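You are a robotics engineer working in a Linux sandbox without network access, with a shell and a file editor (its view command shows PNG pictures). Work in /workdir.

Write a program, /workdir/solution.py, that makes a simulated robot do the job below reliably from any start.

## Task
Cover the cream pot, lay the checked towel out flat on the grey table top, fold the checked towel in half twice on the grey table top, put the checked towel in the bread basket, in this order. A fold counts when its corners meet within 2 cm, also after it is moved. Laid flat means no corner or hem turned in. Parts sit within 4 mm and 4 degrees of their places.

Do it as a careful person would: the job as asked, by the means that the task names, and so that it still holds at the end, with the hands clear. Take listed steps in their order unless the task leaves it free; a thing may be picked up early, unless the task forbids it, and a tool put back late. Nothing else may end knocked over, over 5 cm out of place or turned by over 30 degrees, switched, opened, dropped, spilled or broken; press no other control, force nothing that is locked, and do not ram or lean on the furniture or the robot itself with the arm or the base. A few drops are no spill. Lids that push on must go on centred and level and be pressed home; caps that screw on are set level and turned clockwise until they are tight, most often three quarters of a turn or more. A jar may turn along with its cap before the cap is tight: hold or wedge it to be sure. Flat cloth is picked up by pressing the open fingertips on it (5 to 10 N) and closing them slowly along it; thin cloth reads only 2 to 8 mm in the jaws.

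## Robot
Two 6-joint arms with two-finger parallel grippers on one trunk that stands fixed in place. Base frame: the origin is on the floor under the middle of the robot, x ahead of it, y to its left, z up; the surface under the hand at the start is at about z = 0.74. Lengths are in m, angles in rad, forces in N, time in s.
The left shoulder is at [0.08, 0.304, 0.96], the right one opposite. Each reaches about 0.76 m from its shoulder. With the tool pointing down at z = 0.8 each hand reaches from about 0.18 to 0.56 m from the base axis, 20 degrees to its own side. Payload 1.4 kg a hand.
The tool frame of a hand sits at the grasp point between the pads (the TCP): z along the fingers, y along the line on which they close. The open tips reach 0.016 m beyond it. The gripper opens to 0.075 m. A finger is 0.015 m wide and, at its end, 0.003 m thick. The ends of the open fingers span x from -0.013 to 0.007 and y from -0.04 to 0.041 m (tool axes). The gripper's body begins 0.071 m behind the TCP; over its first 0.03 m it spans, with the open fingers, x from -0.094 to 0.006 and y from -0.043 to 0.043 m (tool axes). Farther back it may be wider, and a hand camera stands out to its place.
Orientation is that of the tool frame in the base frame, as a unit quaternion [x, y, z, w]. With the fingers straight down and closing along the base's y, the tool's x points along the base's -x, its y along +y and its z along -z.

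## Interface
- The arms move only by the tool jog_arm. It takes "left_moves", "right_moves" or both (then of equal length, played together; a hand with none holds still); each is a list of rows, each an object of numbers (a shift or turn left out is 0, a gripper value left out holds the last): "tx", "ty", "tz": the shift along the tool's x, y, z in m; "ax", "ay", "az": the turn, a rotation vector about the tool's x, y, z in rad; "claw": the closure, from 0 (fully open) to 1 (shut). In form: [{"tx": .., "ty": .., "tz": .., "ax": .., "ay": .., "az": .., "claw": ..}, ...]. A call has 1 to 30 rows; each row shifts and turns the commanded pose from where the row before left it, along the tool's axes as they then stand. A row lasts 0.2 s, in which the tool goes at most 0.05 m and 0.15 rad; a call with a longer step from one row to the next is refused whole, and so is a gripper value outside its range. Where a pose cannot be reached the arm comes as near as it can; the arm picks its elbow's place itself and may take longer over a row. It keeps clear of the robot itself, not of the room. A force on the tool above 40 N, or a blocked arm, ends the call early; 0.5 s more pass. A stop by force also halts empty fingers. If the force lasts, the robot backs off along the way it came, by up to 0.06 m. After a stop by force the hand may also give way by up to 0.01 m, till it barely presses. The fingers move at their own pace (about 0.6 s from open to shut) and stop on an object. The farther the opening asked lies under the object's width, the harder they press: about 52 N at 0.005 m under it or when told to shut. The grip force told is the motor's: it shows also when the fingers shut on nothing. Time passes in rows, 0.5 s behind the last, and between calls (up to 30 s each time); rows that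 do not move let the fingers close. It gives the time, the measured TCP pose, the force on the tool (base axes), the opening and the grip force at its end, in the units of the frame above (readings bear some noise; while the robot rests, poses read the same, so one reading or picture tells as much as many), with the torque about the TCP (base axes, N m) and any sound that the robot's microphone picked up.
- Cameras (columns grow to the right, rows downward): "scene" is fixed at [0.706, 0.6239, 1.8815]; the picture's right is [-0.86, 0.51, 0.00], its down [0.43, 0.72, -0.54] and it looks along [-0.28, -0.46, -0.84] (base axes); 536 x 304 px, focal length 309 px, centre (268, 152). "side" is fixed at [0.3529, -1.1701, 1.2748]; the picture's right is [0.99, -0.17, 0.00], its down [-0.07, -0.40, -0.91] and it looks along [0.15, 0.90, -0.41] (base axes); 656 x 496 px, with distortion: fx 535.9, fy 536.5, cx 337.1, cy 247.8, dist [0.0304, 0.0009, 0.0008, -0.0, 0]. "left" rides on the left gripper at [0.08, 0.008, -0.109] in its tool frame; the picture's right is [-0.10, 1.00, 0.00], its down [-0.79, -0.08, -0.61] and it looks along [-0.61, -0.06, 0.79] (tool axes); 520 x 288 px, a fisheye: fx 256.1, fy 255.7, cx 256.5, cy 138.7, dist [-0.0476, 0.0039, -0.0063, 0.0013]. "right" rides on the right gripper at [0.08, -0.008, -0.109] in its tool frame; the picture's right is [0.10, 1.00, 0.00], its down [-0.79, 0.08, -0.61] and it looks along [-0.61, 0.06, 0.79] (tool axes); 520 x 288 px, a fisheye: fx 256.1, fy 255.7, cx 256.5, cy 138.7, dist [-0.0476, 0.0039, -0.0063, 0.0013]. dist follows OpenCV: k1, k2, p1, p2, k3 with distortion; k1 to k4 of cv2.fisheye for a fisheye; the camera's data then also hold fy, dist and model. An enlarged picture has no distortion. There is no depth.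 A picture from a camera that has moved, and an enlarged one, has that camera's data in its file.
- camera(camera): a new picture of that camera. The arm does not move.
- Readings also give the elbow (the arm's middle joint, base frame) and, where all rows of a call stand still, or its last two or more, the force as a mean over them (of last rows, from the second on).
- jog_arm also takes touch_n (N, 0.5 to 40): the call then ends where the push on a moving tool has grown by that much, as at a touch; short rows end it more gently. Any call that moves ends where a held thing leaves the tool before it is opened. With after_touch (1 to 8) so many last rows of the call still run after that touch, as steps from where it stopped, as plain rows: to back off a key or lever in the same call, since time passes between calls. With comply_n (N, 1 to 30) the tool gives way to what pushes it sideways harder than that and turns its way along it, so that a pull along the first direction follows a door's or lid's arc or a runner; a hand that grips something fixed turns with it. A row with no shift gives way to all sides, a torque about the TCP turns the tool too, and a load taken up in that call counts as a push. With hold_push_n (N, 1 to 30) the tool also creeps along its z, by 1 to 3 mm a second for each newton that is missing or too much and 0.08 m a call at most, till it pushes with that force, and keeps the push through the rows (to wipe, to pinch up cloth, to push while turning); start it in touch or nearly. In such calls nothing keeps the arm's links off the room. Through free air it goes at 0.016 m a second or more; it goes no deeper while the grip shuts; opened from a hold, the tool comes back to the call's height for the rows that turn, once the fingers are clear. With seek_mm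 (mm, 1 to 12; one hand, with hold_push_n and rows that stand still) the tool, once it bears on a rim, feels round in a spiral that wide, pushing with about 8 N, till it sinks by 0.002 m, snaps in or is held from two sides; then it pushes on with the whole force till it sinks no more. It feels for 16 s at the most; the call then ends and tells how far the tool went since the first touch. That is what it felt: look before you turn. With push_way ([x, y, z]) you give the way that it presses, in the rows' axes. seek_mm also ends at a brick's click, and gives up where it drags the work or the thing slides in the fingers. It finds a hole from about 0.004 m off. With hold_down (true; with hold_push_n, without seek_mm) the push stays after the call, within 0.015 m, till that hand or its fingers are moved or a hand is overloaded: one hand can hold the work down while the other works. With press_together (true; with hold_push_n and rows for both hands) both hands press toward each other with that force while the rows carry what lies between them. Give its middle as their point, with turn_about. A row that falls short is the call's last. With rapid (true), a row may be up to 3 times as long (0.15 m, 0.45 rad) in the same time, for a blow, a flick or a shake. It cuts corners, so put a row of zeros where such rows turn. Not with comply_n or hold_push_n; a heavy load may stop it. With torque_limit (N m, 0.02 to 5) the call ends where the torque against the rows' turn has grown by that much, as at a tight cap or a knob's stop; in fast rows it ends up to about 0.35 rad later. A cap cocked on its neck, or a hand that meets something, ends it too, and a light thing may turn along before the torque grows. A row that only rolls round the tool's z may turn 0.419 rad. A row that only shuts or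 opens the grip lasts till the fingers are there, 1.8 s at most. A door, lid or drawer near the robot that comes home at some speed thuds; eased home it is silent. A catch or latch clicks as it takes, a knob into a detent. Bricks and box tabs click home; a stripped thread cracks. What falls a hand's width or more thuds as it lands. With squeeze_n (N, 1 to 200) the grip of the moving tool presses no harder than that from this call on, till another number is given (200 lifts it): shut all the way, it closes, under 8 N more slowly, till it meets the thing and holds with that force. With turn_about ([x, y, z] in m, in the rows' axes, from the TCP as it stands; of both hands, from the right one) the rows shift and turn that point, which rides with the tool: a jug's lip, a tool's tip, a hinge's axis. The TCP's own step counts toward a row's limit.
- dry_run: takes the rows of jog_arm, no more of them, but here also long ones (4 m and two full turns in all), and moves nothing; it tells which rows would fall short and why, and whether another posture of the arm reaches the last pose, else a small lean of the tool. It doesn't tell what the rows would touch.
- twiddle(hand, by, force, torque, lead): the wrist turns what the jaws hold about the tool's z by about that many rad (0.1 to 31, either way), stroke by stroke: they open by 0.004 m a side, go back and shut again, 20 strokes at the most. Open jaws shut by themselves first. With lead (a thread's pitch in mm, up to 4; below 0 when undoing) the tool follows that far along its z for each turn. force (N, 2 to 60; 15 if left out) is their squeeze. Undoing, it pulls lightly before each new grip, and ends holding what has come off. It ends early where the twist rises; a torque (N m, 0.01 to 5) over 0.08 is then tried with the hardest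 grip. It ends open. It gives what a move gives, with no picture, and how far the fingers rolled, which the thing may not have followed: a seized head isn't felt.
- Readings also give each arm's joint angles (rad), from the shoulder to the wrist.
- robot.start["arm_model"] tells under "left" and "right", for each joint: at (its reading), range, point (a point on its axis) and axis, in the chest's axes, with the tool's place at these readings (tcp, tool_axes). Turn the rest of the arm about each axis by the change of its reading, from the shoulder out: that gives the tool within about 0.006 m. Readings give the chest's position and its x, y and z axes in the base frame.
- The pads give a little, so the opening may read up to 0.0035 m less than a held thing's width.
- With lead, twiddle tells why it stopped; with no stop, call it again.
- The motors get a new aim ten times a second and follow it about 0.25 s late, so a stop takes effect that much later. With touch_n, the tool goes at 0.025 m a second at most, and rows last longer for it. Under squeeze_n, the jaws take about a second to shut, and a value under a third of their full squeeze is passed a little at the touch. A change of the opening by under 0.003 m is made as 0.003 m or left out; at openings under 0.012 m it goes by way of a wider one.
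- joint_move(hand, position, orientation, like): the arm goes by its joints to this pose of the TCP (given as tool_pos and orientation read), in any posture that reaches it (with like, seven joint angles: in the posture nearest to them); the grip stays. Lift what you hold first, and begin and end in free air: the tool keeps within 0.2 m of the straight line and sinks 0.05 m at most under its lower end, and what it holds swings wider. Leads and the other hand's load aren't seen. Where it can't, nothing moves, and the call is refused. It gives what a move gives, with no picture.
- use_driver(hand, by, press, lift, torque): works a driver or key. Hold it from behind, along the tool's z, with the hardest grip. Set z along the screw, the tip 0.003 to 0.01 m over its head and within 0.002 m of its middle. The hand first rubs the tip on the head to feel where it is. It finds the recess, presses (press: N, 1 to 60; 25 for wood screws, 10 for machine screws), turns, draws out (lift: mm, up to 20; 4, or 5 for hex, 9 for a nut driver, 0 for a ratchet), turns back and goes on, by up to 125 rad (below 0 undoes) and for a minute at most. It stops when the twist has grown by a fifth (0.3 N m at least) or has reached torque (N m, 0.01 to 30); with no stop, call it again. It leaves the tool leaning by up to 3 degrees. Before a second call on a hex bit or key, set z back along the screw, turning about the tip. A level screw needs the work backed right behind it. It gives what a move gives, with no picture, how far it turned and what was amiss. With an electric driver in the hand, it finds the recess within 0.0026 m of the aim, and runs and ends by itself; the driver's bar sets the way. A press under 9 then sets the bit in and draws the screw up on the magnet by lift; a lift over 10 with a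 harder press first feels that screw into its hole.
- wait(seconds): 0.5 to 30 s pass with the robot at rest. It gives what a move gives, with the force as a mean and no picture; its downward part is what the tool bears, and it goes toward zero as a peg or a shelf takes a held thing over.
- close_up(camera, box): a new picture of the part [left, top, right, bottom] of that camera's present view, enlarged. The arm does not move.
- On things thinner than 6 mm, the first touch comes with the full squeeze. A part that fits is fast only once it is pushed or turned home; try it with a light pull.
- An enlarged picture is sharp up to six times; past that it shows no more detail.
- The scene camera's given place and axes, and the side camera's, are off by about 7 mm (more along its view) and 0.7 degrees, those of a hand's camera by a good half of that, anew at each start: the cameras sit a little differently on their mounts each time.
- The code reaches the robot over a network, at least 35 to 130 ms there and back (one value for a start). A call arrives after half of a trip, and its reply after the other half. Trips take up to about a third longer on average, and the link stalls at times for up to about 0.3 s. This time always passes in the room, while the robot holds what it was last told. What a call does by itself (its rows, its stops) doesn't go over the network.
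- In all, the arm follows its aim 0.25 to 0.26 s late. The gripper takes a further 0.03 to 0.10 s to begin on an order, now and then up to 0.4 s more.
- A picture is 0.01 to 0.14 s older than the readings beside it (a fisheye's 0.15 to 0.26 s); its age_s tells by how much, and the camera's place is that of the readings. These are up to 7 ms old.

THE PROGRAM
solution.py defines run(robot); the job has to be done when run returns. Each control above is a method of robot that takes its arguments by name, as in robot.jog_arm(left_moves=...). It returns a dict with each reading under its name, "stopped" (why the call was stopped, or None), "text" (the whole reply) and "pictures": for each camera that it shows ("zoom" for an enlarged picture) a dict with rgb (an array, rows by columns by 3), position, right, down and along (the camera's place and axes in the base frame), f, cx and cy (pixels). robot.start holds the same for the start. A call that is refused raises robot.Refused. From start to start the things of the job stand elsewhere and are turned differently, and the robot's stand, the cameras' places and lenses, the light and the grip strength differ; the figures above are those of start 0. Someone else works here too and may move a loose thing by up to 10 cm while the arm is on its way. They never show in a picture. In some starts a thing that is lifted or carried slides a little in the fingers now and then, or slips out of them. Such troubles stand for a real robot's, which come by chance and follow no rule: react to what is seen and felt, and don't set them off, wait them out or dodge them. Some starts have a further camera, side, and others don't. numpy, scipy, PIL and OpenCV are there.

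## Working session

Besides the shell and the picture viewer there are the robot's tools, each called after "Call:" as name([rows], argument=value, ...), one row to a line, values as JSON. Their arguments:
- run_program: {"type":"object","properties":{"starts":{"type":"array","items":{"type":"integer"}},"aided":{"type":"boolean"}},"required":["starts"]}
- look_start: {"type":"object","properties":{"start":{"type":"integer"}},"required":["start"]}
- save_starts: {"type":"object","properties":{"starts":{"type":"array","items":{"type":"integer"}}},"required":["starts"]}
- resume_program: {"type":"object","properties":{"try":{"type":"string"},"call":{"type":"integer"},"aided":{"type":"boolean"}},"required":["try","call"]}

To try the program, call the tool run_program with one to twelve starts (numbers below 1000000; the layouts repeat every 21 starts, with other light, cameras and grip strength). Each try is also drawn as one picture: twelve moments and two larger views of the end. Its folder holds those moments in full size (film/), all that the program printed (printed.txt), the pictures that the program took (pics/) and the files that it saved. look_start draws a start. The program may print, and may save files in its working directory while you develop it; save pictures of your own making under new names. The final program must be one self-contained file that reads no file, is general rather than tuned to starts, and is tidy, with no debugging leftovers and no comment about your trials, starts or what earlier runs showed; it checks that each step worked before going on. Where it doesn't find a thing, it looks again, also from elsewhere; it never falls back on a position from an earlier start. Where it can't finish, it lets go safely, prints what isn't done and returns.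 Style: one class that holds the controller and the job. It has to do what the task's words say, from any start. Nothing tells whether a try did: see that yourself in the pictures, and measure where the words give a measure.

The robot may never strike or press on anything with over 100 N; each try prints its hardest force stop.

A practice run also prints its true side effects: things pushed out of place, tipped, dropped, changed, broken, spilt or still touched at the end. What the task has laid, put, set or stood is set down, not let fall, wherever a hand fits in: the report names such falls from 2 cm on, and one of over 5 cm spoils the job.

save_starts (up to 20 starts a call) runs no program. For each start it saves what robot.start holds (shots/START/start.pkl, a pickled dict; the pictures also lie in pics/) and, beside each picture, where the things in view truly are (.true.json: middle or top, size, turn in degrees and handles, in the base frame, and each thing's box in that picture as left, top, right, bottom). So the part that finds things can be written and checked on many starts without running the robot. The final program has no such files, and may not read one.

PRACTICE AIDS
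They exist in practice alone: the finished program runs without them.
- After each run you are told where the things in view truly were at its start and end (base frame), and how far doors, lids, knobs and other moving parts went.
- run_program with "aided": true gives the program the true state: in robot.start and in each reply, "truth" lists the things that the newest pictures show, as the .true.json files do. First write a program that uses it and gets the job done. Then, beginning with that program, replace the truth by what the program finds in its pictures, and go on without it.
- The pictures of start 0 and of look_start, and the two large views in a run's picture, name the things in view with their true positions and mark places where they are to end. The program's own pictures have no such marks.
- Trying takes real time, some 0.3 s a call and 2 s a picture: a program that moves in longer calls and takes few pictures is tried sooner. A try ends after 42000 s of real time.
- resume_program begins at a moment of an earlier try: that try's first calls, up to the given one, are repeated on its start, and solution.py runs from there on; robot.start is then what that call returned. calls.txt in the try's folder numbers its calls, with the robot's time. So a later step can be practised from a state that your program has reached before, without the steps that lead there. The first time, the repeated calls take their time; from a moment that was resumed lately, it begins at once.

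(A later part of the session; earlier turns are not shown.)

```bash
cd /workdir && cat src/40_towel.py
```

```text
    # ------------------------------------------------------------------ handling cloth

    def grasp_place(self, hand, point, along, leeway=1.2):
        """The place on the table whose jaws close most nearly across a direction, with little lean; None if out of reach."""
        outward = bearing(point - SHOULDER[hand][:2])
        choices = []
        for offset, flip, lean in itertools.product(np.arange(-12, 13) * 0.1, (0, np.pi), np.arange(-12, 19) * 0.05):
            roll = wrap(bearing(along) + flip + offset - outward)
            cost = 2 * abs(offset) + 0.7 * abs(lean) + 0.1 * abs(roll) + max(abs(roll) - 1.6, 0)
            if abs(offset) <= leeway and abs(roll) < JOINT_HIGH[5] + 0.3:
                choices.append((cost, outward + roll, lean))
        for _, heading, lean in sorted(choices):
            clear = outside(self.board, BOARD_HALF, point + np.outer([-0.028, 0.028], across(way(heading)))).min() > 0.006
            if clear and all(self.orientation(hand, place_at(point, height, heading, lean), 0) is not None for height in (-0.035, 0.04)):
                return place_at(point, 0, heading, lean)
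        return None

    def hover(self, places, width):
        """Bring the open hands over their places on the table."""
        if any(place is None for place in places.values()):
            raise RuntimeError("the towel lies out of reach")
        self.move({hand: [self.raised(hand), shifted(place, rise=0.11), shifted(place, rise=0.02)] for hand, place in places.items()},
                  claw=1 - width / FULL_OPENING)

    def press(self, places, within=0.0025, tries=2):
        """Set the fingertips down on the table from just over their places."""
        self.settle(places, within, tries)
        # The soft arm slides outward as it presses, so it aims a little toward its shoulder.
        self.nudge({hand: np.r_[0.005 * unit(SHOULDER[hand][:2] - place[:2]), -0.03] for hand, place in places.items()})

    def bear(self, paths, claw=None):
        """Follow poses while the fingertips press on the table with a steady force."""
        down = np.mean([-UP @ path[0][1] for path in paths.values()], 0)
        self.follow(paths, claw, hold_push_n=8, push_way=unit(down).tolist())

    def unevenness(self, hand):
        """Which fingertip bears the load, from -1 to 1 along the line on which they close."""
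        force, torque = (np.array(self.state[hand + key]) @ self.reading(hand)[1] for key in ("_force", "_ft_torque"))
        return np.clip((torque[0] + FINGERTIP[2] * force[1]) / min(force[2], -3) / (self.opening(hand) / 2 + 0.002), -1, 1)

    def level(self, hands):
        """Roll the pressing hands till both fingertips bear."""
        rolls = dict.fromkeys(hands, 0.0)
        for _ in range(4):
            paths = {}
            for hand, roll in rolls.items():
                position, axes = self.aimed[hand]
                new = axes @ turn([roll, 0, 0])
                paths[hand] = [(position + (axes - new) @ FINGERTIP, new)] * 2
            self.bear(paths)
            rolls = {hand: -0.016 * self.unevenness(hand) for hand in hands}
            if max(map(abs, rolls.values())) < 0.007:
                return

    def gather(self, places, width, rise):
        """Shut the pressing fingertips and lift them. Tells whether they caught cloth."""
        closure = 1 - width / FULL_OPENING
        try:
            self.bear({hand: [self.aimed[hand]] * 3 for hand in places}, [closure, closure, 1])
            self.move({hand: [shifted(place, rise=rise)] for hand, place in places.items()}, pace=0.02)
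        except RuntimeError:
            return False
        self.note("pinched", {hand: round(self.opening(hand), 4) for hand in places})
        return all(map(self.holds, places))

    def pinch(self, hand, place, width=FULL_OPENING):
        self.hover({hand: place}, width)
        self.press({hand: place})
        return self.gather({hand: place}, width, 0.05)

    def holds(self, hand):
        return 0.0011 < self.opening(hand) < 0.025

    def check_hold(self, hands):
        if not all(map(self.holds, hands)):
            raise RuntimeError("the towel has slipped from the jaws")

    def can_take(self, hand, corner):
        return self.grasp_place(hand, corner.tip + INSET * corner.inward, corner.inward, 0.9) is not None

    def corner_place(self, hand, corner, least=INSET):
        """The place for pinching a corner as near its tip as can be, and the opening for it."""
        for inset in least + np.arange(4) * 0.005:
            place = self.grasp_place(hand, corner.tip + inset * corner.inward, corner.inward)
            if place is not None:
                return place, min(2 * inset + 0.01, FULL_OPENING)
        raise RuntimeError("the towel lies out of reach")

    def take_corner(self, hand, corner, least=INSET):
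        """Look at a corner from close by and pinch it. Returns the corner as it looked."""
        for inset in least + np.array([0, 0.003, 0.009]):
            self.move({hand: [self.raised(hand), shifted(self.corner_place(hand, corner, inset)[0], rise=0.13)]}, claw=0, rest=2)
            corner = self.same_corner(self.towel_in([self.look(hand, WIDE_BOX)]), corner)
            self.note("corner", hand, corner.tip, round(corner.likeness, 2))
            if self.pinch(hand, *self.corner_place(hand, corner, inset)):
                self.backward[hand] = corner.inward @ way(self.place[hand][3]) < 0
                return corner
        raise RuntimeError("the jaws do not catch the corner")

    def take_hem(self, hem):
        """Pinch both corners of a hem, the first giving slack for the second."""
        first = max(HANDS, key=lambda hand: norm(hem.corners[hand].tip - SHOULDER[hand][:2]))
        second = OTHER[first]
        self.take_corner(first, hem.corners[first])
        self.move({first: [shifted(self.place[first], 0.025 * unit(hem.corners[second].tip - hem.corners[first].tip), -0.02)]})
        self.take_corner(second, hem.corners[second])
        self.check_hold(HANDS)

    def let_go(self, hands, gap=0.045):
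        """Open the jaws and draw the fingers back off the cloth."""
        self.settle(hands, 0.004, 1)
        self.note("setting", *hands)
        self.grip(hands, gap)
        backs = {hand: -0.045 * self.pose(hand)[1][:, 2] for hand in hands}
        self.move({hand: [shifted(self.place[hand], back[:2], back[2] + rise) for rise in (0, 0.06)] for hand, back in backs.items()}, pace=0.025)

    def give_up_hold(self, hand):
        """Open the jaws and take the hand away, first from the trunk if it is near."""
        self.grip([hand], FULL_OPENING)
        if self.place[hand][0] < 0.24:
            self.nudge({hand: np.array([0.03, 0, 0.01])})
        self.park(hand)

    def set_down(self, hand):
        """Lower what a hand trails onto the free part of the table and leave it there."""
        aside = np.clip(self.on_table(self.place[hand])[1], self.basket_edge + 0.15, TABLE_HALF[1] - 0.08)
        self.move({hand: [self.station(hand, self.lane, aside, 0.03)]})
        self.let_go([hand], 0.06)
        self.park(hand)

    def recover(self):
        """After a setback: set down on the table what the hands hold, and take them clear."""
        holder = next((hand for hand in HANDS if self.holds(hand) and self.place[hand][2] > TABLE_Z + 0.08), None)
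        for hand in HANDS:
            if hand != holder:
                self.give_up_hold(hand)
        if holder:
            self.trail_out(holder, CORNER_HANG)
            self.set_down(holder)

    # ------------------------------------------------------------------ laying the towel out flat

    def span_places(self, ahead, centre, height, apart, trailing=0.0):
        """Places of both hands with the towel between them; its corners point inward, or by an angle toward the robot."""
        places = {}
        for hand in HANDS:
            place = self.station(hand, ahead, centre + apart / 2 * SIDE[hand], height, SIDE[hand] * (np.pi * self.backward[hand] - np.pi / 2 - trailing))
            # The wrists reach high up only with the fingers leaning forward.
            place[4:] = np.interp(height, [0.1, 0.39], [0, 0.55]) * way(self.table_turn - place[3])
            places[hand] = place
        return places

    def stretch(self, most=0.6):
        """Hang the towel between the hands and draw them apart till it is taut, or so far at most. Returns how far apart they are."""
        def distance():
            return norm(self.fingertips("left") - self.fingertips("right"))

        centre = min(self.centre, self.on_table(np.array([0.4, 0.1]))[1])
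        apart = np.clip(distance() - 0.02, 0.3, most - 0.04)
        ends = self.span_places(-0.13, centre, 0.38, apart)
        middle = (self.place["left"][:2] + self.place["right"][:2] + ends["left"][:2] + ends["right"][:2]) / 4
        line = unit(unit(self.place["left"][:2] - self.place["right"][:2]) + across(way(self.table_turn)))
        self.move({hand: [place_at(middle + apart / 2 * SIDE[hand] * line, 0.24, (self.place[hand][3] + ends[hand][3]) / 2), ends[hand]]
                   for hand in HANDS}, pace=0.04)
        with contextlib.suppress(RuntimeError):
            self.move({hand: [place] for hand, place in self.span_places(-0.13, centre, 0.38, most).items()}, pace=0.012, touch_n=9)
        self.check_hold(HANDS)
        self.note("stretched", round(distance(), 3))
        return distance()

    def lay(self, apart, course, yaws=(0, 0)):
        """Swing the towel, hanging between both hands, through (ahead, height) pairs, one to a row; yaws are for the hands low and high."""
        centre = min(self.centre, TABLE_HALF[1] - 0.035 - apart / 2)
        steps = [self.span_places(ahead, centre, height, apart - 0.01, np.interp(height, [0.04, 0.15], yaws)) for ahead, height in course]
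        self.move({hand: [steps[0][hand]] for hand in HANDS}, pace=0.03, rest=5)
        self.check_hold(HANDS)
        self.note("hanging")
        self.move({hand: [step[hand] for step in steps[1:]] for hand in HANDS}, pace=0.148, rest=1, rapid=True)
        self.check_hold(HANDS)

    def lay_toward(self, apart):
        """Draw the hanging towel toward the robot, so that its lower hem stays behind and lies free."""
        self.lay(apart, [(self.board_edge - 0.013, 0.335), (-0.09, 0.29), (-0.19, 0.2), (-0.25, 0.11), (-0.25, 0.03)])

    def lay_away(self, apart, hang=HEM_HANG, yaws=(0.75, 0.6)):
        """Swing the hanging towel toward the robot and, while it trails, lay it out up to the board."""
        end = self.board_edge - 0.036
        back = max(end - 0.232, self.abreast(0.225))
        swing = [(0.24, hang + 0.08), (0.14, hang + 0.08), (0, hang + 0.08), (0.02, hang + 0.055), (0.06, hang - 0.03), (0.11, 0.55 * hang), (0.165, 0.3 * hang)]
        self.lay(apart, [(back + ahead, height) for ahead, height in swing] + [(end - 0.04, 0.045), (end - 0.018, 0.036), (end, 0.03)], yaws)

    def trail_out(self, hand, hang):
        """Lift the towel, which hangs by so much from one hand, and trail it out along the table to that hand's side."""
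        side, limit = SIDE[hand], TABLE_HALF[1] - 0.04
        tail = np.clip(self.on_table(np.array([0.4, -0.18 * side]))[1], self.basket_edge + 0.08, limit - 0.05)
        head = min(tail + 0.48 * side, limit)
        height = np.sqrt(max((hang - 0.04)**2 - (head - tail)**2, 0.08**2))
        self.move({hand: [np.r_[self.place[hand][:2], max(self.place[hand][2], TABLE_Z + 0.3), self.place[hand][3:]],
                          self.station(hand, self.lane, tail + 0.1 * side, hang + 0.03), self.station(hand, self.lane, tail, hang + 0.03),
                          self.station(hand, self.lane, tail + 0.08 * side, hang - 0.025), self.station(hand, self.lane, head, height)]})
        return head

    def draw_out(self, hand, hang):
        """Trail the towel out with one hand and find its tail with the other."""
        other = OTHER[hand]
        head = self.trail_out(hand, hang)
        self.check_hold([hand])
        self.move({other: [self.station(other, self.lane - 0.08, head - 0.44 * SIDE[hand], 0.3, 0)]}, claw=0, rest=2)
        towel = self.towel_in([self.look(other, WIDE_BOX)])
        self.note("shot", "tail")
        return self.outermost(towel, towel.points, SIDE[other] * across(way(self.table_turn)))

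    def take_heap(self, hand, towel):
        """Pinch the towel somewhere near its middle."""
        for aside in (0.05, -0.05, 0):
            towel = self.towel_in([self.view_down(hand, towel.points.mean(0))])
            depth = ndimage.distance_transform_edt(towel.mask)[towel.mask] * CELL
            points = towel.points[depth > min(0.045, 0.8 * depth.max())]
            point = points[norm(points - towel.points.mean(0) - [0, aside]).argmin()]
            if self.pinch(hand, self.grasp_place(hand, point, point - SHOULDER[hand][:2])):
                return
        raise RuntimeError("the jaws do not catch the towel")

    def take_any_corner(self, towel, doubt):
        """Take a corner that shows, or else draw the towel out till one does. Returns the hand that has it."""
        def nearer(point):
            return "left" if point[1] > -0.02 else "right"

        corners = [corner for corner in towel.corners if corner.likeness > 0.3 + doubt and self.can_take(nearer(corner.tip), corner)]
        corner = max(corners, key=lambda corner: corner.likeness, default=None)
        hand = nearer(corner.tip if corner else towel.points.mean(0) + [0, 0.1])
        self.park(OTHER[hand])
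        if corner is None:
            self.take_heap(hand, towel)
            corner = self.draw_out(hand, HEAP_HANG)
            self.set_down(hand)
            hand = OTHER[hand] if self.can_take(OTHER[hand], corner) else hand
            self.park(OTHER[hand])
        self.take_corner(hand, corner)
        return hand

    def take_apex(self, hand, apart):
        """Lay down the stretched towel and move one hand on to the corner that trails on its side."""
        side, held = SIDE[hand], OTHER[hand]
        self.lay_away(apart, np.interp(apart, [HEM_SPAN, DIAGONAL_SPAN], [HEM_HANG - 0.03, DIAGONAL_HANG]), (0, 0))
        self.let_go([hand])
        over = self.station(hand, max(-0.24, self.abreast(0.28)), self.on_table(self.place[held])[1] + 0.5 * side, 0.28, -1.2 * side)
        self.move({hand: [self.raised(hand), over]}, claw=0, rest=2)
        towel = self.towel_in([self.look(hand, WIDE_BOX)])
        self.note("shot", "apex")
        beyond = towel.points[norm(towel.points - self.place[held][:2]) > 0.34]
        if not len(beyond):
            raise RuntimeError("the towel's corner is not in view")
        return self.take_corner(hand, self.same_corner(towel, self.outermost(towel, beyond, -way(self.table_turn - 0.35 * side))))

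    def open_up(self, held):
        """From a corner in one hand, change holds till a long hem is stretched between both. Returns how far apart they are."""
        apart = 0.0
        for _ in range(5):
            hand = OTHER[held]
            if apart < LEAST_SPAN:
                self.give_up_hold(hand)
                self.take_corner(hand, self.draw_out(held, CORNER_HANG))
                apart = self.stretch()
            likeness, apart = self.take_apex(hand, apart).likeness, self.stretch()
            if LEAST_SPAN < apart < HEM_SPAN:
                return apart
            # A tail is often tucked under, so the hand that surely has a corner keeps it.
            held, apart = (hand, apart) if likeness > 0.4 else (held, 0.0)
        raise RuntimeError("the towel does not open")

    @staticmethod
    def is_pale(towel, line, inward):
        """Whether the hem along a line is the one whose outermost checks are paler than the next."""
        steps = np.outer(np.arange(-0.03, 0.07, CELL), inward)
        edge = line + steps[on_map(towel.mask, line[:, None] + steps).argmax(1)]
        return on_map(towel.blue, edge + 0.004 * inward).mean() < on_map(towel.blue, edge + 0.02 * inward).mean()

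    def long_hems(self, towel):
        """Pairs of corners between which a long hem lies on top, the likeliest first."""
        hems = []
        for pair in itertools.combinations(towel.corners, 2):
            left, right = sorted(pair, key=lambda corner: -self.on_table(corner.tip)[1])
            length, along = norm(left.tip - right.tip), unit(left.tip - right.tip)
            inward = across(along) * np.sign(across(along) @ (left.inward + right.inward))
            strip = np.linspace(left.tip - 0.04 * along, right.tip + 0.04 * along, 30) + 0.025 * inward
            aligned = (on_map(towel.weave * towel.mask, strip) * np.exp(-4j * bearing(along))).real.mean()
            score = aligned - 4 * abs(length - TOWEL_LONG) + 0.15 * (left.likeness + right.likeness)
            if score > 0.3 and -0.11 < length - TOWEL_LONG < 0.03 and self.can_take("left", left) and self.can_take("right", right):
                hems.append(SimpleNamespace(score=score, corners={"left": left, "right": right}, far=inward @ way(self.table_turn) < 0,
                                            clean=min(left.likeness, right.likeness) > 0.3 and length > TOWEL_LONG - 0.03,
                                            pale=self.is_pale(towel, np.linspace(left.tip, right.tip, 120), inward)))
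        return sorted(hems, key=lambda hem: -hem.score)

    def side_corners(self, towel, sign):
        """The towel's two far corners or, with sign -1, its two near ones, each under the hand on its side."""
        ahead = way(self.table_turn)
        return {hand: self.outermost(towel, towel.points, sign * ahead + SIDE[hand] * across(ahead)) for hand in HANDS}

    def is_flat(self, towel):
        """Whether the towel shows its whole size and its hems their whole length."""
        far, near = self.side_corners(towel, 1), self.side_corners(towel, -1)
        ring = np.array([corner.tip for corner in (far["left"], far["right"], near["right"], near["left"])])
        short = [TOWEL_LONG, TOWEL_SHORT] * 2 - norm(ring - np.roll(ring, -1, 0))
        self.note("flat?", round(towel.area, 3), short, self.rectangle_of(towel)[1], self.on_table(ring)[:, 0])
        return towel.area > 0.98 and abs(short).max() < 0.02

    def slide(self, strokes):
        """Drag the cloth under closed fingertips, each by a step that ends at a place."""
        places = {hand: shifted(end, -step) for hand, (end, step) in strokes.items()}
        self.note("slide", strokes)
        self.hover(places, 0)
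        self.press(places, 0.004, 1)
        self.bear({hand: [(self.aimed[hand][0] + np.r_[share * step, 0], self.aimed[hand][1]) for share in np.r_[0, np.linspace(0, 1, 10), 1]]
                   for hand, (_, step) in strokes.items()})
        self.note("dragged", {hand: (self.fingertips(hand) - places[hand][:3], self.state[hand + "_force"]) for hand in places})
        for hand in places:
            self.take_stock(hand)
        self.lift(places, 0.06)

    def smooth(self, towel):
        """Drag the near ends of the towel's sides out with a fingertip each. Tells whether any lagged."""
        far, near = self.side_corners(towel, 1), self.side_corners(towel, -1)
        hem, strokes = far["left"].tip - far["right"].tip, {}
        if towel.area < 0.78 or abs(norm(hem) - TOWEL_LONG) > 0.035 or not all(
                any(norm(corner.tip - end.tip) < 0.02 for corner in towel.corners) for end in near.values()):
            return False
        for hand, corner in near.items():
            back, inward = across(unit(hem)), -SIDE[hand] * unit(hem)
            home = far[hand].tip + (TOWEL_SHORT + 0.006) * back
            side = way(bearing(corner.inward) + SIDE[hand] * np.pi / 4)
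            for up in np.arange(0.03, 0.11, 0.01) if 0.014 < norm(home - corner.tip) < 0.11 else ():
                start = corner.tip + up * side - 0.025 * SIDE[hand] * across(side)
                step = home - up * back + 0.025 * inward - start
                step += 0.006 * unit(step)
                end = self.grasp_place(hand, start + step, back)
                if end is not None and (abs(self.on_table(end)) < TABLE_HALF - 0.012).all():
                    strokes[hand] = end, step
                    break
        if strokes:
            self.slide(strokes)
        return bool(strokes)

    def draw_back(self, towel):
        """Drag the far corners up to the board again, which pulls out what smoothing has left. Tells whether there was room."""
        far, strokes = self.side_corners(towel, 1), {}
        centre = min(self.on_table(far["left"].tip + far["right"].tip - self.table_middle)[1] / 2, TABLE_HALF[1] - 0.25)
        for hand, corner in far.items():
            step = self.spot(self.board_edge - 0.008, centre + (TOWEL_LONG / 2 + 0.004) * SIDE[hand]) - corner.tip
            end = self.grasp_place(hand, corner.tip + 0.035 * corner.inward + step, way(self.table_turn))
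            if end is None or norm(step) > 0.15:
                return False
            strokes[hand] = end, step
        if max(step @ way(self.table_turn) for _, step in strokes.values()) < 0.018:
            return False
        self.slide(strokes)
        return True

    def flatten(self):
        """Lay the towel toward the robot, which frees its far hem, and out again by that hem, till it lies flat."""
        swings, strokes, setbacks, turns = 1, 0, 0, 0
        while True:
            towel = self.find_towel()
            self.note("laid")
            hems = self.long_hems(towel) if setbacks < 2 else []
            # The folds come out most evenly with the pale hem far, so the other hem is turned toward the robot.
            far = [hem for hem in hems if hem.far][:1]
            turning = [hem for hem in far if not hem.pale and turns < 3]
            if self.is_flat(towel) and not turning:
                return towel
            if self.state["time_s"] > TIME_LIMIT:
                raise RuntimeError("the towel does not lie flat")
            ready = [hem for hem in far if hem.clean and not turning and (swings == 0 or swings < 3 and towel.area > 0.85)]
            self.note("ROUND", round(towel.area, 2), [(round(hem.score, 2), hem.far, hem.clean, hem.pale) for hem in hems], [round(c.likeness, 2) for c in towel.corners])
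            try:
                strokes = (strokes + 1) * bool(not turning and strokes < 5 and (strokes and self.draw_back(towel) or strokes < 4 and self.smooth(towel)))
                if strokes:
                    continue
                turns += len(turning)
                if hems:
                    self.take_hem(max(ready or turning or hems, key=lambda hem: hem.score - 0.2 * hem.pale))
                    hand, apart = "right", self.stretch(HEM_SPAN)
                else:
                    hand, apart = self.take_any_corner(towel, 0.4 * setbacks), 0.0
                if apart < LEAST_SPAN:
                    ready, apart = [], self.open_up(hand)
                self.note("LAY", round(apart, 3), "away" if ready else "toward")
                (self.lay_away if ready else self.lay_toward)(apart)
                self.let_go(HANDS)
                # Hems on a towel that shows only half its size may be those of two layers.
                swings, setbacks = (swings + 1) * bool(ready), (setbacks + 1) * (bool(hems) and towel.area < 0.56)
            except SETBACKS as setback:
                self.note("TROUBLE", setback)
                setbacks += 1
                self.recover()
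```

```bash
cd /workdir && cat src/50_fold.py
```

```text
    # ------------------------------------------------------------------ folding the towel and putting it away

    def frame_of(self, towel):
        """The middle of the rectangle round the towel, and the steps from there to its far and its left side."""
        box = self.rectangle_of(towel)[0]
        ahead, aside = sorted((box[1:3] - box[:2]) / 2, key=lambda step: -abs(unit(step) @ way(self.table_turn)))
        return box.mean(0), ahead * np.sign(ahead @ way(self.table_turn)), aside * np.sign(aside @ across(way(self.table_turn)))

    @staticmethod
    def reach_of(towel, point, direction):
        """How far the stripes that run in a direction go on from a point."""
        steps, aside = np.arange(0, 0.3, CELL / 2), np.linspace(-0.5, 0.5, 20, endpoint=False) * CHECK
        band = point + steps[:, None, None] * direction + aside[:, None] * across(direction)
        swing = abs(on_map(towel.blue, band) @ np.exp(2j * np.pi * aside / CHECK)) * on_map(towel.mask, band).any(1)
        return steps[swing > 0.45 * np.median(swing[swing > 0])].max()

    @staticmethod
    def phase_of(blue, mask, point, direction):
        """The swing of a map's blueness with the checks along a direction, near a point, as a complex number."""
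        offsets = GRID[mask] - point[:2]
        weights = np.exp(-(norm(offsets) / 0.035)**2) + 1e-12
        swing = blue[mask] - np.average(blue[mask], weights=weights)
        return np.average(swing * np.exp(-2j * np.pi * (offsets @ direction) / CHECK), weights=weights)

    def midway(self, towel, point, direction, length):
        """The middle of the cloth, so long in a direction, on a line through a point, judged by the hems that show."""
        middles = []
        for step in (direction, -direction):
            end = point + self.reach_of(towel, point, step) * step
            beyond = end + np.outer([0.008], step) + np.outer([-0.02, 0, 0.02], across(step))
            if on_map(towel.seen, beyond).all() and (abs(self.on_table(beyond)) < TABLE_HALF).all():
                middles.append(end - (length / 2 + 0.004) * step)
        return np.mean(middles or [point], 0)

    def crease_of(self, towel, along, direction, length, insets):
        """The cloth's middle line, which runs between two rows of checks, with a point so far in from each of its ends."""
        def on_line(point):
            return point + self.miss(crease, towel.blue, towel.mask, point) * direction

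        middle = self.frame_of(towel)[0]
        line = [self.midway(towel, middle + share * along, direction, length) for share in np.linspace(-0.7, 0.7, 7)]
        border = np.exp(1.33j * np.sign(sum(self.phase_of(towel.blue, towel.mask, point, direction).imag for point in line)))
        crease = SimpleNamespace(direction=direction, border=border, mask=towel.mask, ends=[])
        self.note("aim", [round(1000 * float(self.miss(crease, towel.blue, towel.mask, point))) for point in line])
        for points, outward, inset in zip((line[4:], line[:3]), (unit(along), -unit(along)), insets):
            point = on_line(np.median(points, 0))
            crease.ends.append(on_line(point + (self.reach_of(towel, point, outward) - inset) * outward))
        return crease

    def miss(self, crease, blue, mask, point):
        """How far a crease lies from a point, by the checks on a map."""
        return -np.angle(self.phase_of(blue, mask, point, crease.direction) / crease.border) * CHECK / (2 * np.pi)

    def pinch_crease(self, crease, places):
        """Press the fingertips down on both sides of a crease, look that they are evenly placed, and pinch it up."""
        def press_miss(hand):
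            view = self.look(hand)
            blue, seen = self.mapped(view, self.blueness(view), self.fingertips(hand)[2])
            return self.miss(crease, blue, seen & crease.mask, self.fingertips(hand))

        unsure = places
        self.hover(places, CREASE_BITE)
        for tries_left in range(3, -1, -1):
            self.press(unsure, 0.0012, 3)
            misses = {hand: press_miss(hand) for hand in unsure}
            self.note("misses", {hand: round(1000 * off, 1) for hand, off in misses.items()})
            unsure = {hand: shifted(places[hand], 0.6 * off * crease.direction) for hand, off in misses.items() if abs(off) > 0.0035}
            if not unsure or not tries_left:
                break
            places.update(unsure)
            self.nudge({hand: 0.045 * UP for hand in unsure}, 0.025)
            self.move({hand: [shifted(place, rise=0.02)] for hand, place in unsure.items()})
        self.level(places)
        self.floor.update({hand: self.fingertips(hand)[2] - TABLE_Z for hand in places})
        if not self.gather(places, CREASE_BITE, 0.03):
            raise RuntimeError("the jaws do not catch the crease")
        self.note("ridge", *places)

    def fold_lengthwise(self, towel):
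        """Pinch up the middle of both short hems and trail the two halves out, one on the other. Returns the strip."""
        ahead, aside = self.frame_of(towel)[1:]
        crease = self.crease_of(towel, aside, unit(ahead), TOWEL_SHORT, (0.016, 0.016))
        self.pinch_crease(crease, {hand: self.grasp_place(hand, point, aside, 0.15) for hand, point in zip(HANDS, crease.ends)})
        return self.checked(self.overlook(self.trail_halves()), TOWEL_LONG, TOWEL_SHORT / 2)

    def trail_halves(self):
        """Lift the towel by its crease and swing it toward the robot, so briskly that both hems trail as they land. Returns how far to the left it lies."""
        apart = norm(self.fingertips("left") - self.fingertips("right")) + 0.008
        start = min(-0.02, self.abreast(0.56))
        travel = min(0.23, start - self.abreast(0.29))
        centre = np.clip(self.on_table(np.array([0.4, 0.05]))[1], self.basket_edge + 0.29, 0.33)
        steps = ((0, 0.172), (0.06, 0.14), (0.12, 0.095), (0.05 + travel / 2, 0.06), (travel - 0.02, 0.036), (travel, 0.022))
        courses = {hand: [slanted(self.spot(start - distance, centre + apart / 2 * SIDE[hand]), height,
                                  self.table_turn + np.pi / 2 * np.sign(self.place[hand][3] - self.table_turn),
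                                  np.interp(distance, [0, 0.9 * travel], [0.1, 0.6]) * way(self.table_turn))
                          for distance, height in steps] for hand in HANDS}
        self.lift(HANDS, 0.142, pace=0.03)
        self.note("shot2", "lifted")
        self.move({hand: course[:1] for hand, course in courses.items()}, pace=0.03, rest=5)
        self.check_hold(HANDS)
        self.note("shot2", "hangs")
        self.move({hand: course[1:] for hand, course in courses.items()}, pace=0.148, rest=1, rapid=True)
        self.check_hold(HANDS)
        self.note("shot2", "down")
        self.let_go(HANDS, 0.035)
        return centre

    def take_ridge(self, towel):
        """Pinch up a ridge across the strip at its first crease, where both layers follow, and take the ridge's other end by its flanks."""
        ahead, aside = self.frame_of(towel)[1:]
        crease, ahead = self.crease_of(towel, ahead, unit(aside), TOWEL_LONG, (0.024, 0.012)), unit(ahead)
        far = self.grasp_place("left", crease.ends[0], ahead, 0.05)
        if far is None:
            raise RuntimeError("the towel lies out of reach")
        near = place_at(crease.ends[1], 0, bearing(ahead), max(far[4], np.interp(crease.ends[1][0], [0.28, 0.32], [0, 0.15])))
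        self.park("left")
        self.pinch_crease(crease, {"right": near})
        self.move({"right": [rolled(shifted(self.place["right"], 0.004 * ahead, self.floor["right"] - 0.002), 1.1)]}, pace=0.02)
        self.settle(["right"], 0.003, 1)
        self.note("shot2", "aside")
        self.move({"left": [shifted(far, 0.05 * crease.direction, 0.16), shifted(far, 0.012 * ahead, 0.075)]}, claw=0.49, rest=2)
        towel = self.towel_in([self.look("left", WIDE_BOX)])
        beside = [far[:2] + 2 * CHECK * side * crease.direction for side in (1, -1)]
        hems = [self.reach_of(towel, point - 0.03 * ahead, ahead) - 0.054 for point in beside]
        misses = [self.miss(crease, towel.blue, towel.mask, point) for point in beside]
        self.note("hem", np.array(hems) * 1000, np.array(misses) * 1000, far, self.floor)
        far = shifted(far, np.mean(hems) * ahead + np.mean(misses) * crease.direction, self.floor["left"])
        self.move({"left": [shifted(far, rise=0.045)]}, pace=0.025)
        self.settle(["left"], 0.0015, 3)
        self.nudge({"left": -0.034 * UP})
        self.settle(["left"], 0.003, 1)
        self.note("ridge", "left")
        self.grip(["left"], 0)
        self.note("shot2", "gripped", self.opening("left"))
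        self.check_hold(HANDS)

    def hang_by_ridge(self):
        """Lift the strip by its ridge, tilt it to the slant that it keeps in the left hand alone, and take the right hand away."""
        apart, far = norm(self.fingertips("left") - self.fingertips("right")) + 0.004, self.place["left"][:2].copy()
        ahead, heading = way(self.table_turn), self.table_turn
        self.move({"left": [place_at(far, 0.24, heading + 0.05, 0.19, -0.45)],
                   "right": [place_at(far - apart * ahead, 0.24, heading - 0.05, 0.12, 0.7)]}, pace=0.03, rest=1)
        far += [-0.025, 0.05]
        self.move({"left": [place_at(far, 0.29, heading - 0.05, 0.62, -0.44)],
                   "right": [place_at(far - 0.913 * apart * ahead, 0.29 - 0.408 * apart, heading + 0.1, 0.57, 0.67)]}, pace=0.01, rest=2)
        self.check_hold(HANDS)
        self.note("shot2", "tilted")
        self.let_go(["right"], 0.03)
        self.park("right")

    def fold_across(self, towel):
        """Hang the strip by its middle over the table's left edge and draw it back, which combs both halves out evenly. Returns the packet."""
        self.take_ridge(towel)
        self.hang_by_ridge()
        travel = np.clip(TABLE_HALF[1] - self.on_table(np.array([0.4, 0.08]))[1], 0.3, 0.44)
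        course = [place_at(self.spot(min(ahead, -0.145 + 0.3 * (travel - inward)), TABLE_HALF[1] - inward), height, self.table_turn + swing, lean, cant)
                  for inward, ahead, height, swing, lean, cant in
                  ((-0.06, -0.215, 0.27, 0, 0.6, 0), (-0.06, -0.215, 0.1, 0, 0.6, 0), (0.02, -0.205, 0.08, 0, 0.47, 0.18),
                   (0.08, -0.175, 0.06, 0, 0.35, 0.4), (0.13, -0.145, 0.04, 0, 0.22, 0.55), (0.21, -0.105, 0.03, 0, 0.2, 0.65),
                   (0.125 + 0.4 * travel, -0.105, 0.025, -0.1, 0.18, 0.8), (travel, -0.145, 0.022, -0.3, 0.15, 0.8))]
        self.move({"left": course[:1]}, pace=0.035, rest=3)
        self.note("shot2", "hangs")
        self.move({"left": course[1:]}, pace=0.022, rest=1)
        self.check_hold(["left"])
        self.note("shot2", "drawn")
        self.let_go(["left"], 0.025)
        return self.checked(self.overlook(TABLE_HALF[1] - travel + 0.11), TOWEL_LONG / 2, TOWEL_SHORT / 2)

    def checked(self, towel, long, short):
        """Pass a folded towel on if it is no bigger than it should be: a layer whose corner is off stands out."""
        box = self.rectangle_of(towel)[0]
        excess = np.sort(norm(box[1:3] - box[:2])) - [short, long]
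        self.note("folded", towel, excess)
        if excess.max() > 0.03 or excess.min() < -0.01:
            raise RuntimeError("the corners of the fold do not meet")
        return towel

    def scoop(self, towel):
        """Slide the right hand's lower finger under the last crease and shut the jaws on all four layers."""
        middle, ahead, aside = self.frame_of(towel)
        inward = unit(aside)
        crease = middle - inward * self.reach_of(towel, middle, -inward)
        start = place_at(crease - 0.003 * inward - 0.004 * unit(ahead), 0.018, bearing(ahead), 0, 1.1)
        self.move({"right": [self.raised("right"), shifted(start, rise=0.1), shifted(start, rise=0.02)]}, claw=0.47)
        self.settle(["right"], 0.0025, 2)
        self.nudge({"right": -0.026 * UP})
        self.nudge({"right": np.r_[0.052 * inward, 0]}, 0.005, touch_n=18)
        self.grip(["right"], 0)
        self.note("scooped", self.opening("right"))
        self.check_hold(["right"])
        self.move({"right": [place_at(crease, 0.07, start[3], 0, 0.8)]}, pace=0.025)

    def put_in_basket(self, towel):
        """Draw the packet by its crease in a bend over the basket's rim, so that its corners trail all the way."""
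        self.park("left")
        self.confirm_basket()
        self.scoop(towel)
        along = way(self.basket[2])
        course = [place_at(self.basket[:2] + ahead * along + aside * across(along), height, self.basket[2] + heading, 0, cant)
                  for ahead, aside, height, heading, cant in
                  ((0.12, 0.26, 0.12, 0.3, 0.4), (0.165, 0.12, 0.14, 0.1, 0.3), (0.165, 0, 0.15, -0.4, 0.3), (0.11, -0.06, 0.15, -1.1, 0.4),
                   (0.02, -0.04, 0.11, -1.6, 0.5), (-0.07, 0, 0.03, -1.57, 0.4))]
        for part in (course[:2], course[2:4], course[4:]):
            self.move({"right": part}, pace=0.025)
            self.note("shot2", "drawn")
        self.check_hold(["right"])
        self.let_go(["right"], 0.03)
        towel = self.checked(self.towel_in([self.view_down("right", self.basket, 0.22)]), TOWEL_LONG / 2, TOWEL_SHORT / 2)
        self.note("in basket", self.off_basket(towel.points).max())
        if self.off_basket(towel.points).max() > 0.01:
            raise RuntimeError("the towel does not lie in the basket")

    def confirm_basket(self):
        """Look at the basket anew, since it may have been moved."""
        views = [self.look("scene")]
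        for swing in (-0.6, 0.6, 0):
            self.regard("right", at_height(self.basket, TABLE_Z), 0.26, swing)
            views.append(self.look("right"))
        if not self.find_basket(views):
            raise RuntimeError("the basket is not to be seen")

    # ------------------------------------------------------------------ the whole job

    def lid_sits(self):
        hand = min(HANDS, key=lambda hand: norm(self.pot[:3] - SHOULDER[hand]))
        self.park(OTHER[hand])
        sits = self.inspect_pot(hand) and self.covered()
        self.park(hand)
        return sits

    def come_to_rest(self):
        """Lower whatever a hand still holds, let it go and take both hands clear."""
        for hand in HANDS:
            self.take_stock(hand)
            with contextlib.suppress(*SETBACKS):
                if self.holds(hand):
                    self.move({hand: [place_at(self.place[hand], 0.03, *self.place[hand][3:])]}, pace=0.02, touch_n=12)
            with contextlib.suppress(*SETBACKS):
                self.give_up_hold(hand)

    def work(self):
        """Take the steps in their order, and start over where one goes wrong."""
        self.survey()
        for _ in range(5):
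            self.done = 0
            self.cover_pot()
            self.done = 1
            self.note("COVERED")
            towel = self.flatten()
            self.done = 2
            self.note("FLAT")
            try:
                towel = self.fold_across(self.fold_lengthwise(towel))
                self.done = 3
                self.put_in_basket(towel)
                if self.lid_sits():
                    return
            except SETBACKS as setback:
                self.note("TROUBLE", setback)
                self.recover()
        raise RuntimeError("the towel does not come out neatly")

    def run(self):
        try:
            self.work()
            print("The job is done.")
        except (*SETBACKS, self.robot.Refused) as setback:
            self.come_to_rest()
            print(f"Not done: {', '.join(STEPS[self.done:])} ({setback}).")
```

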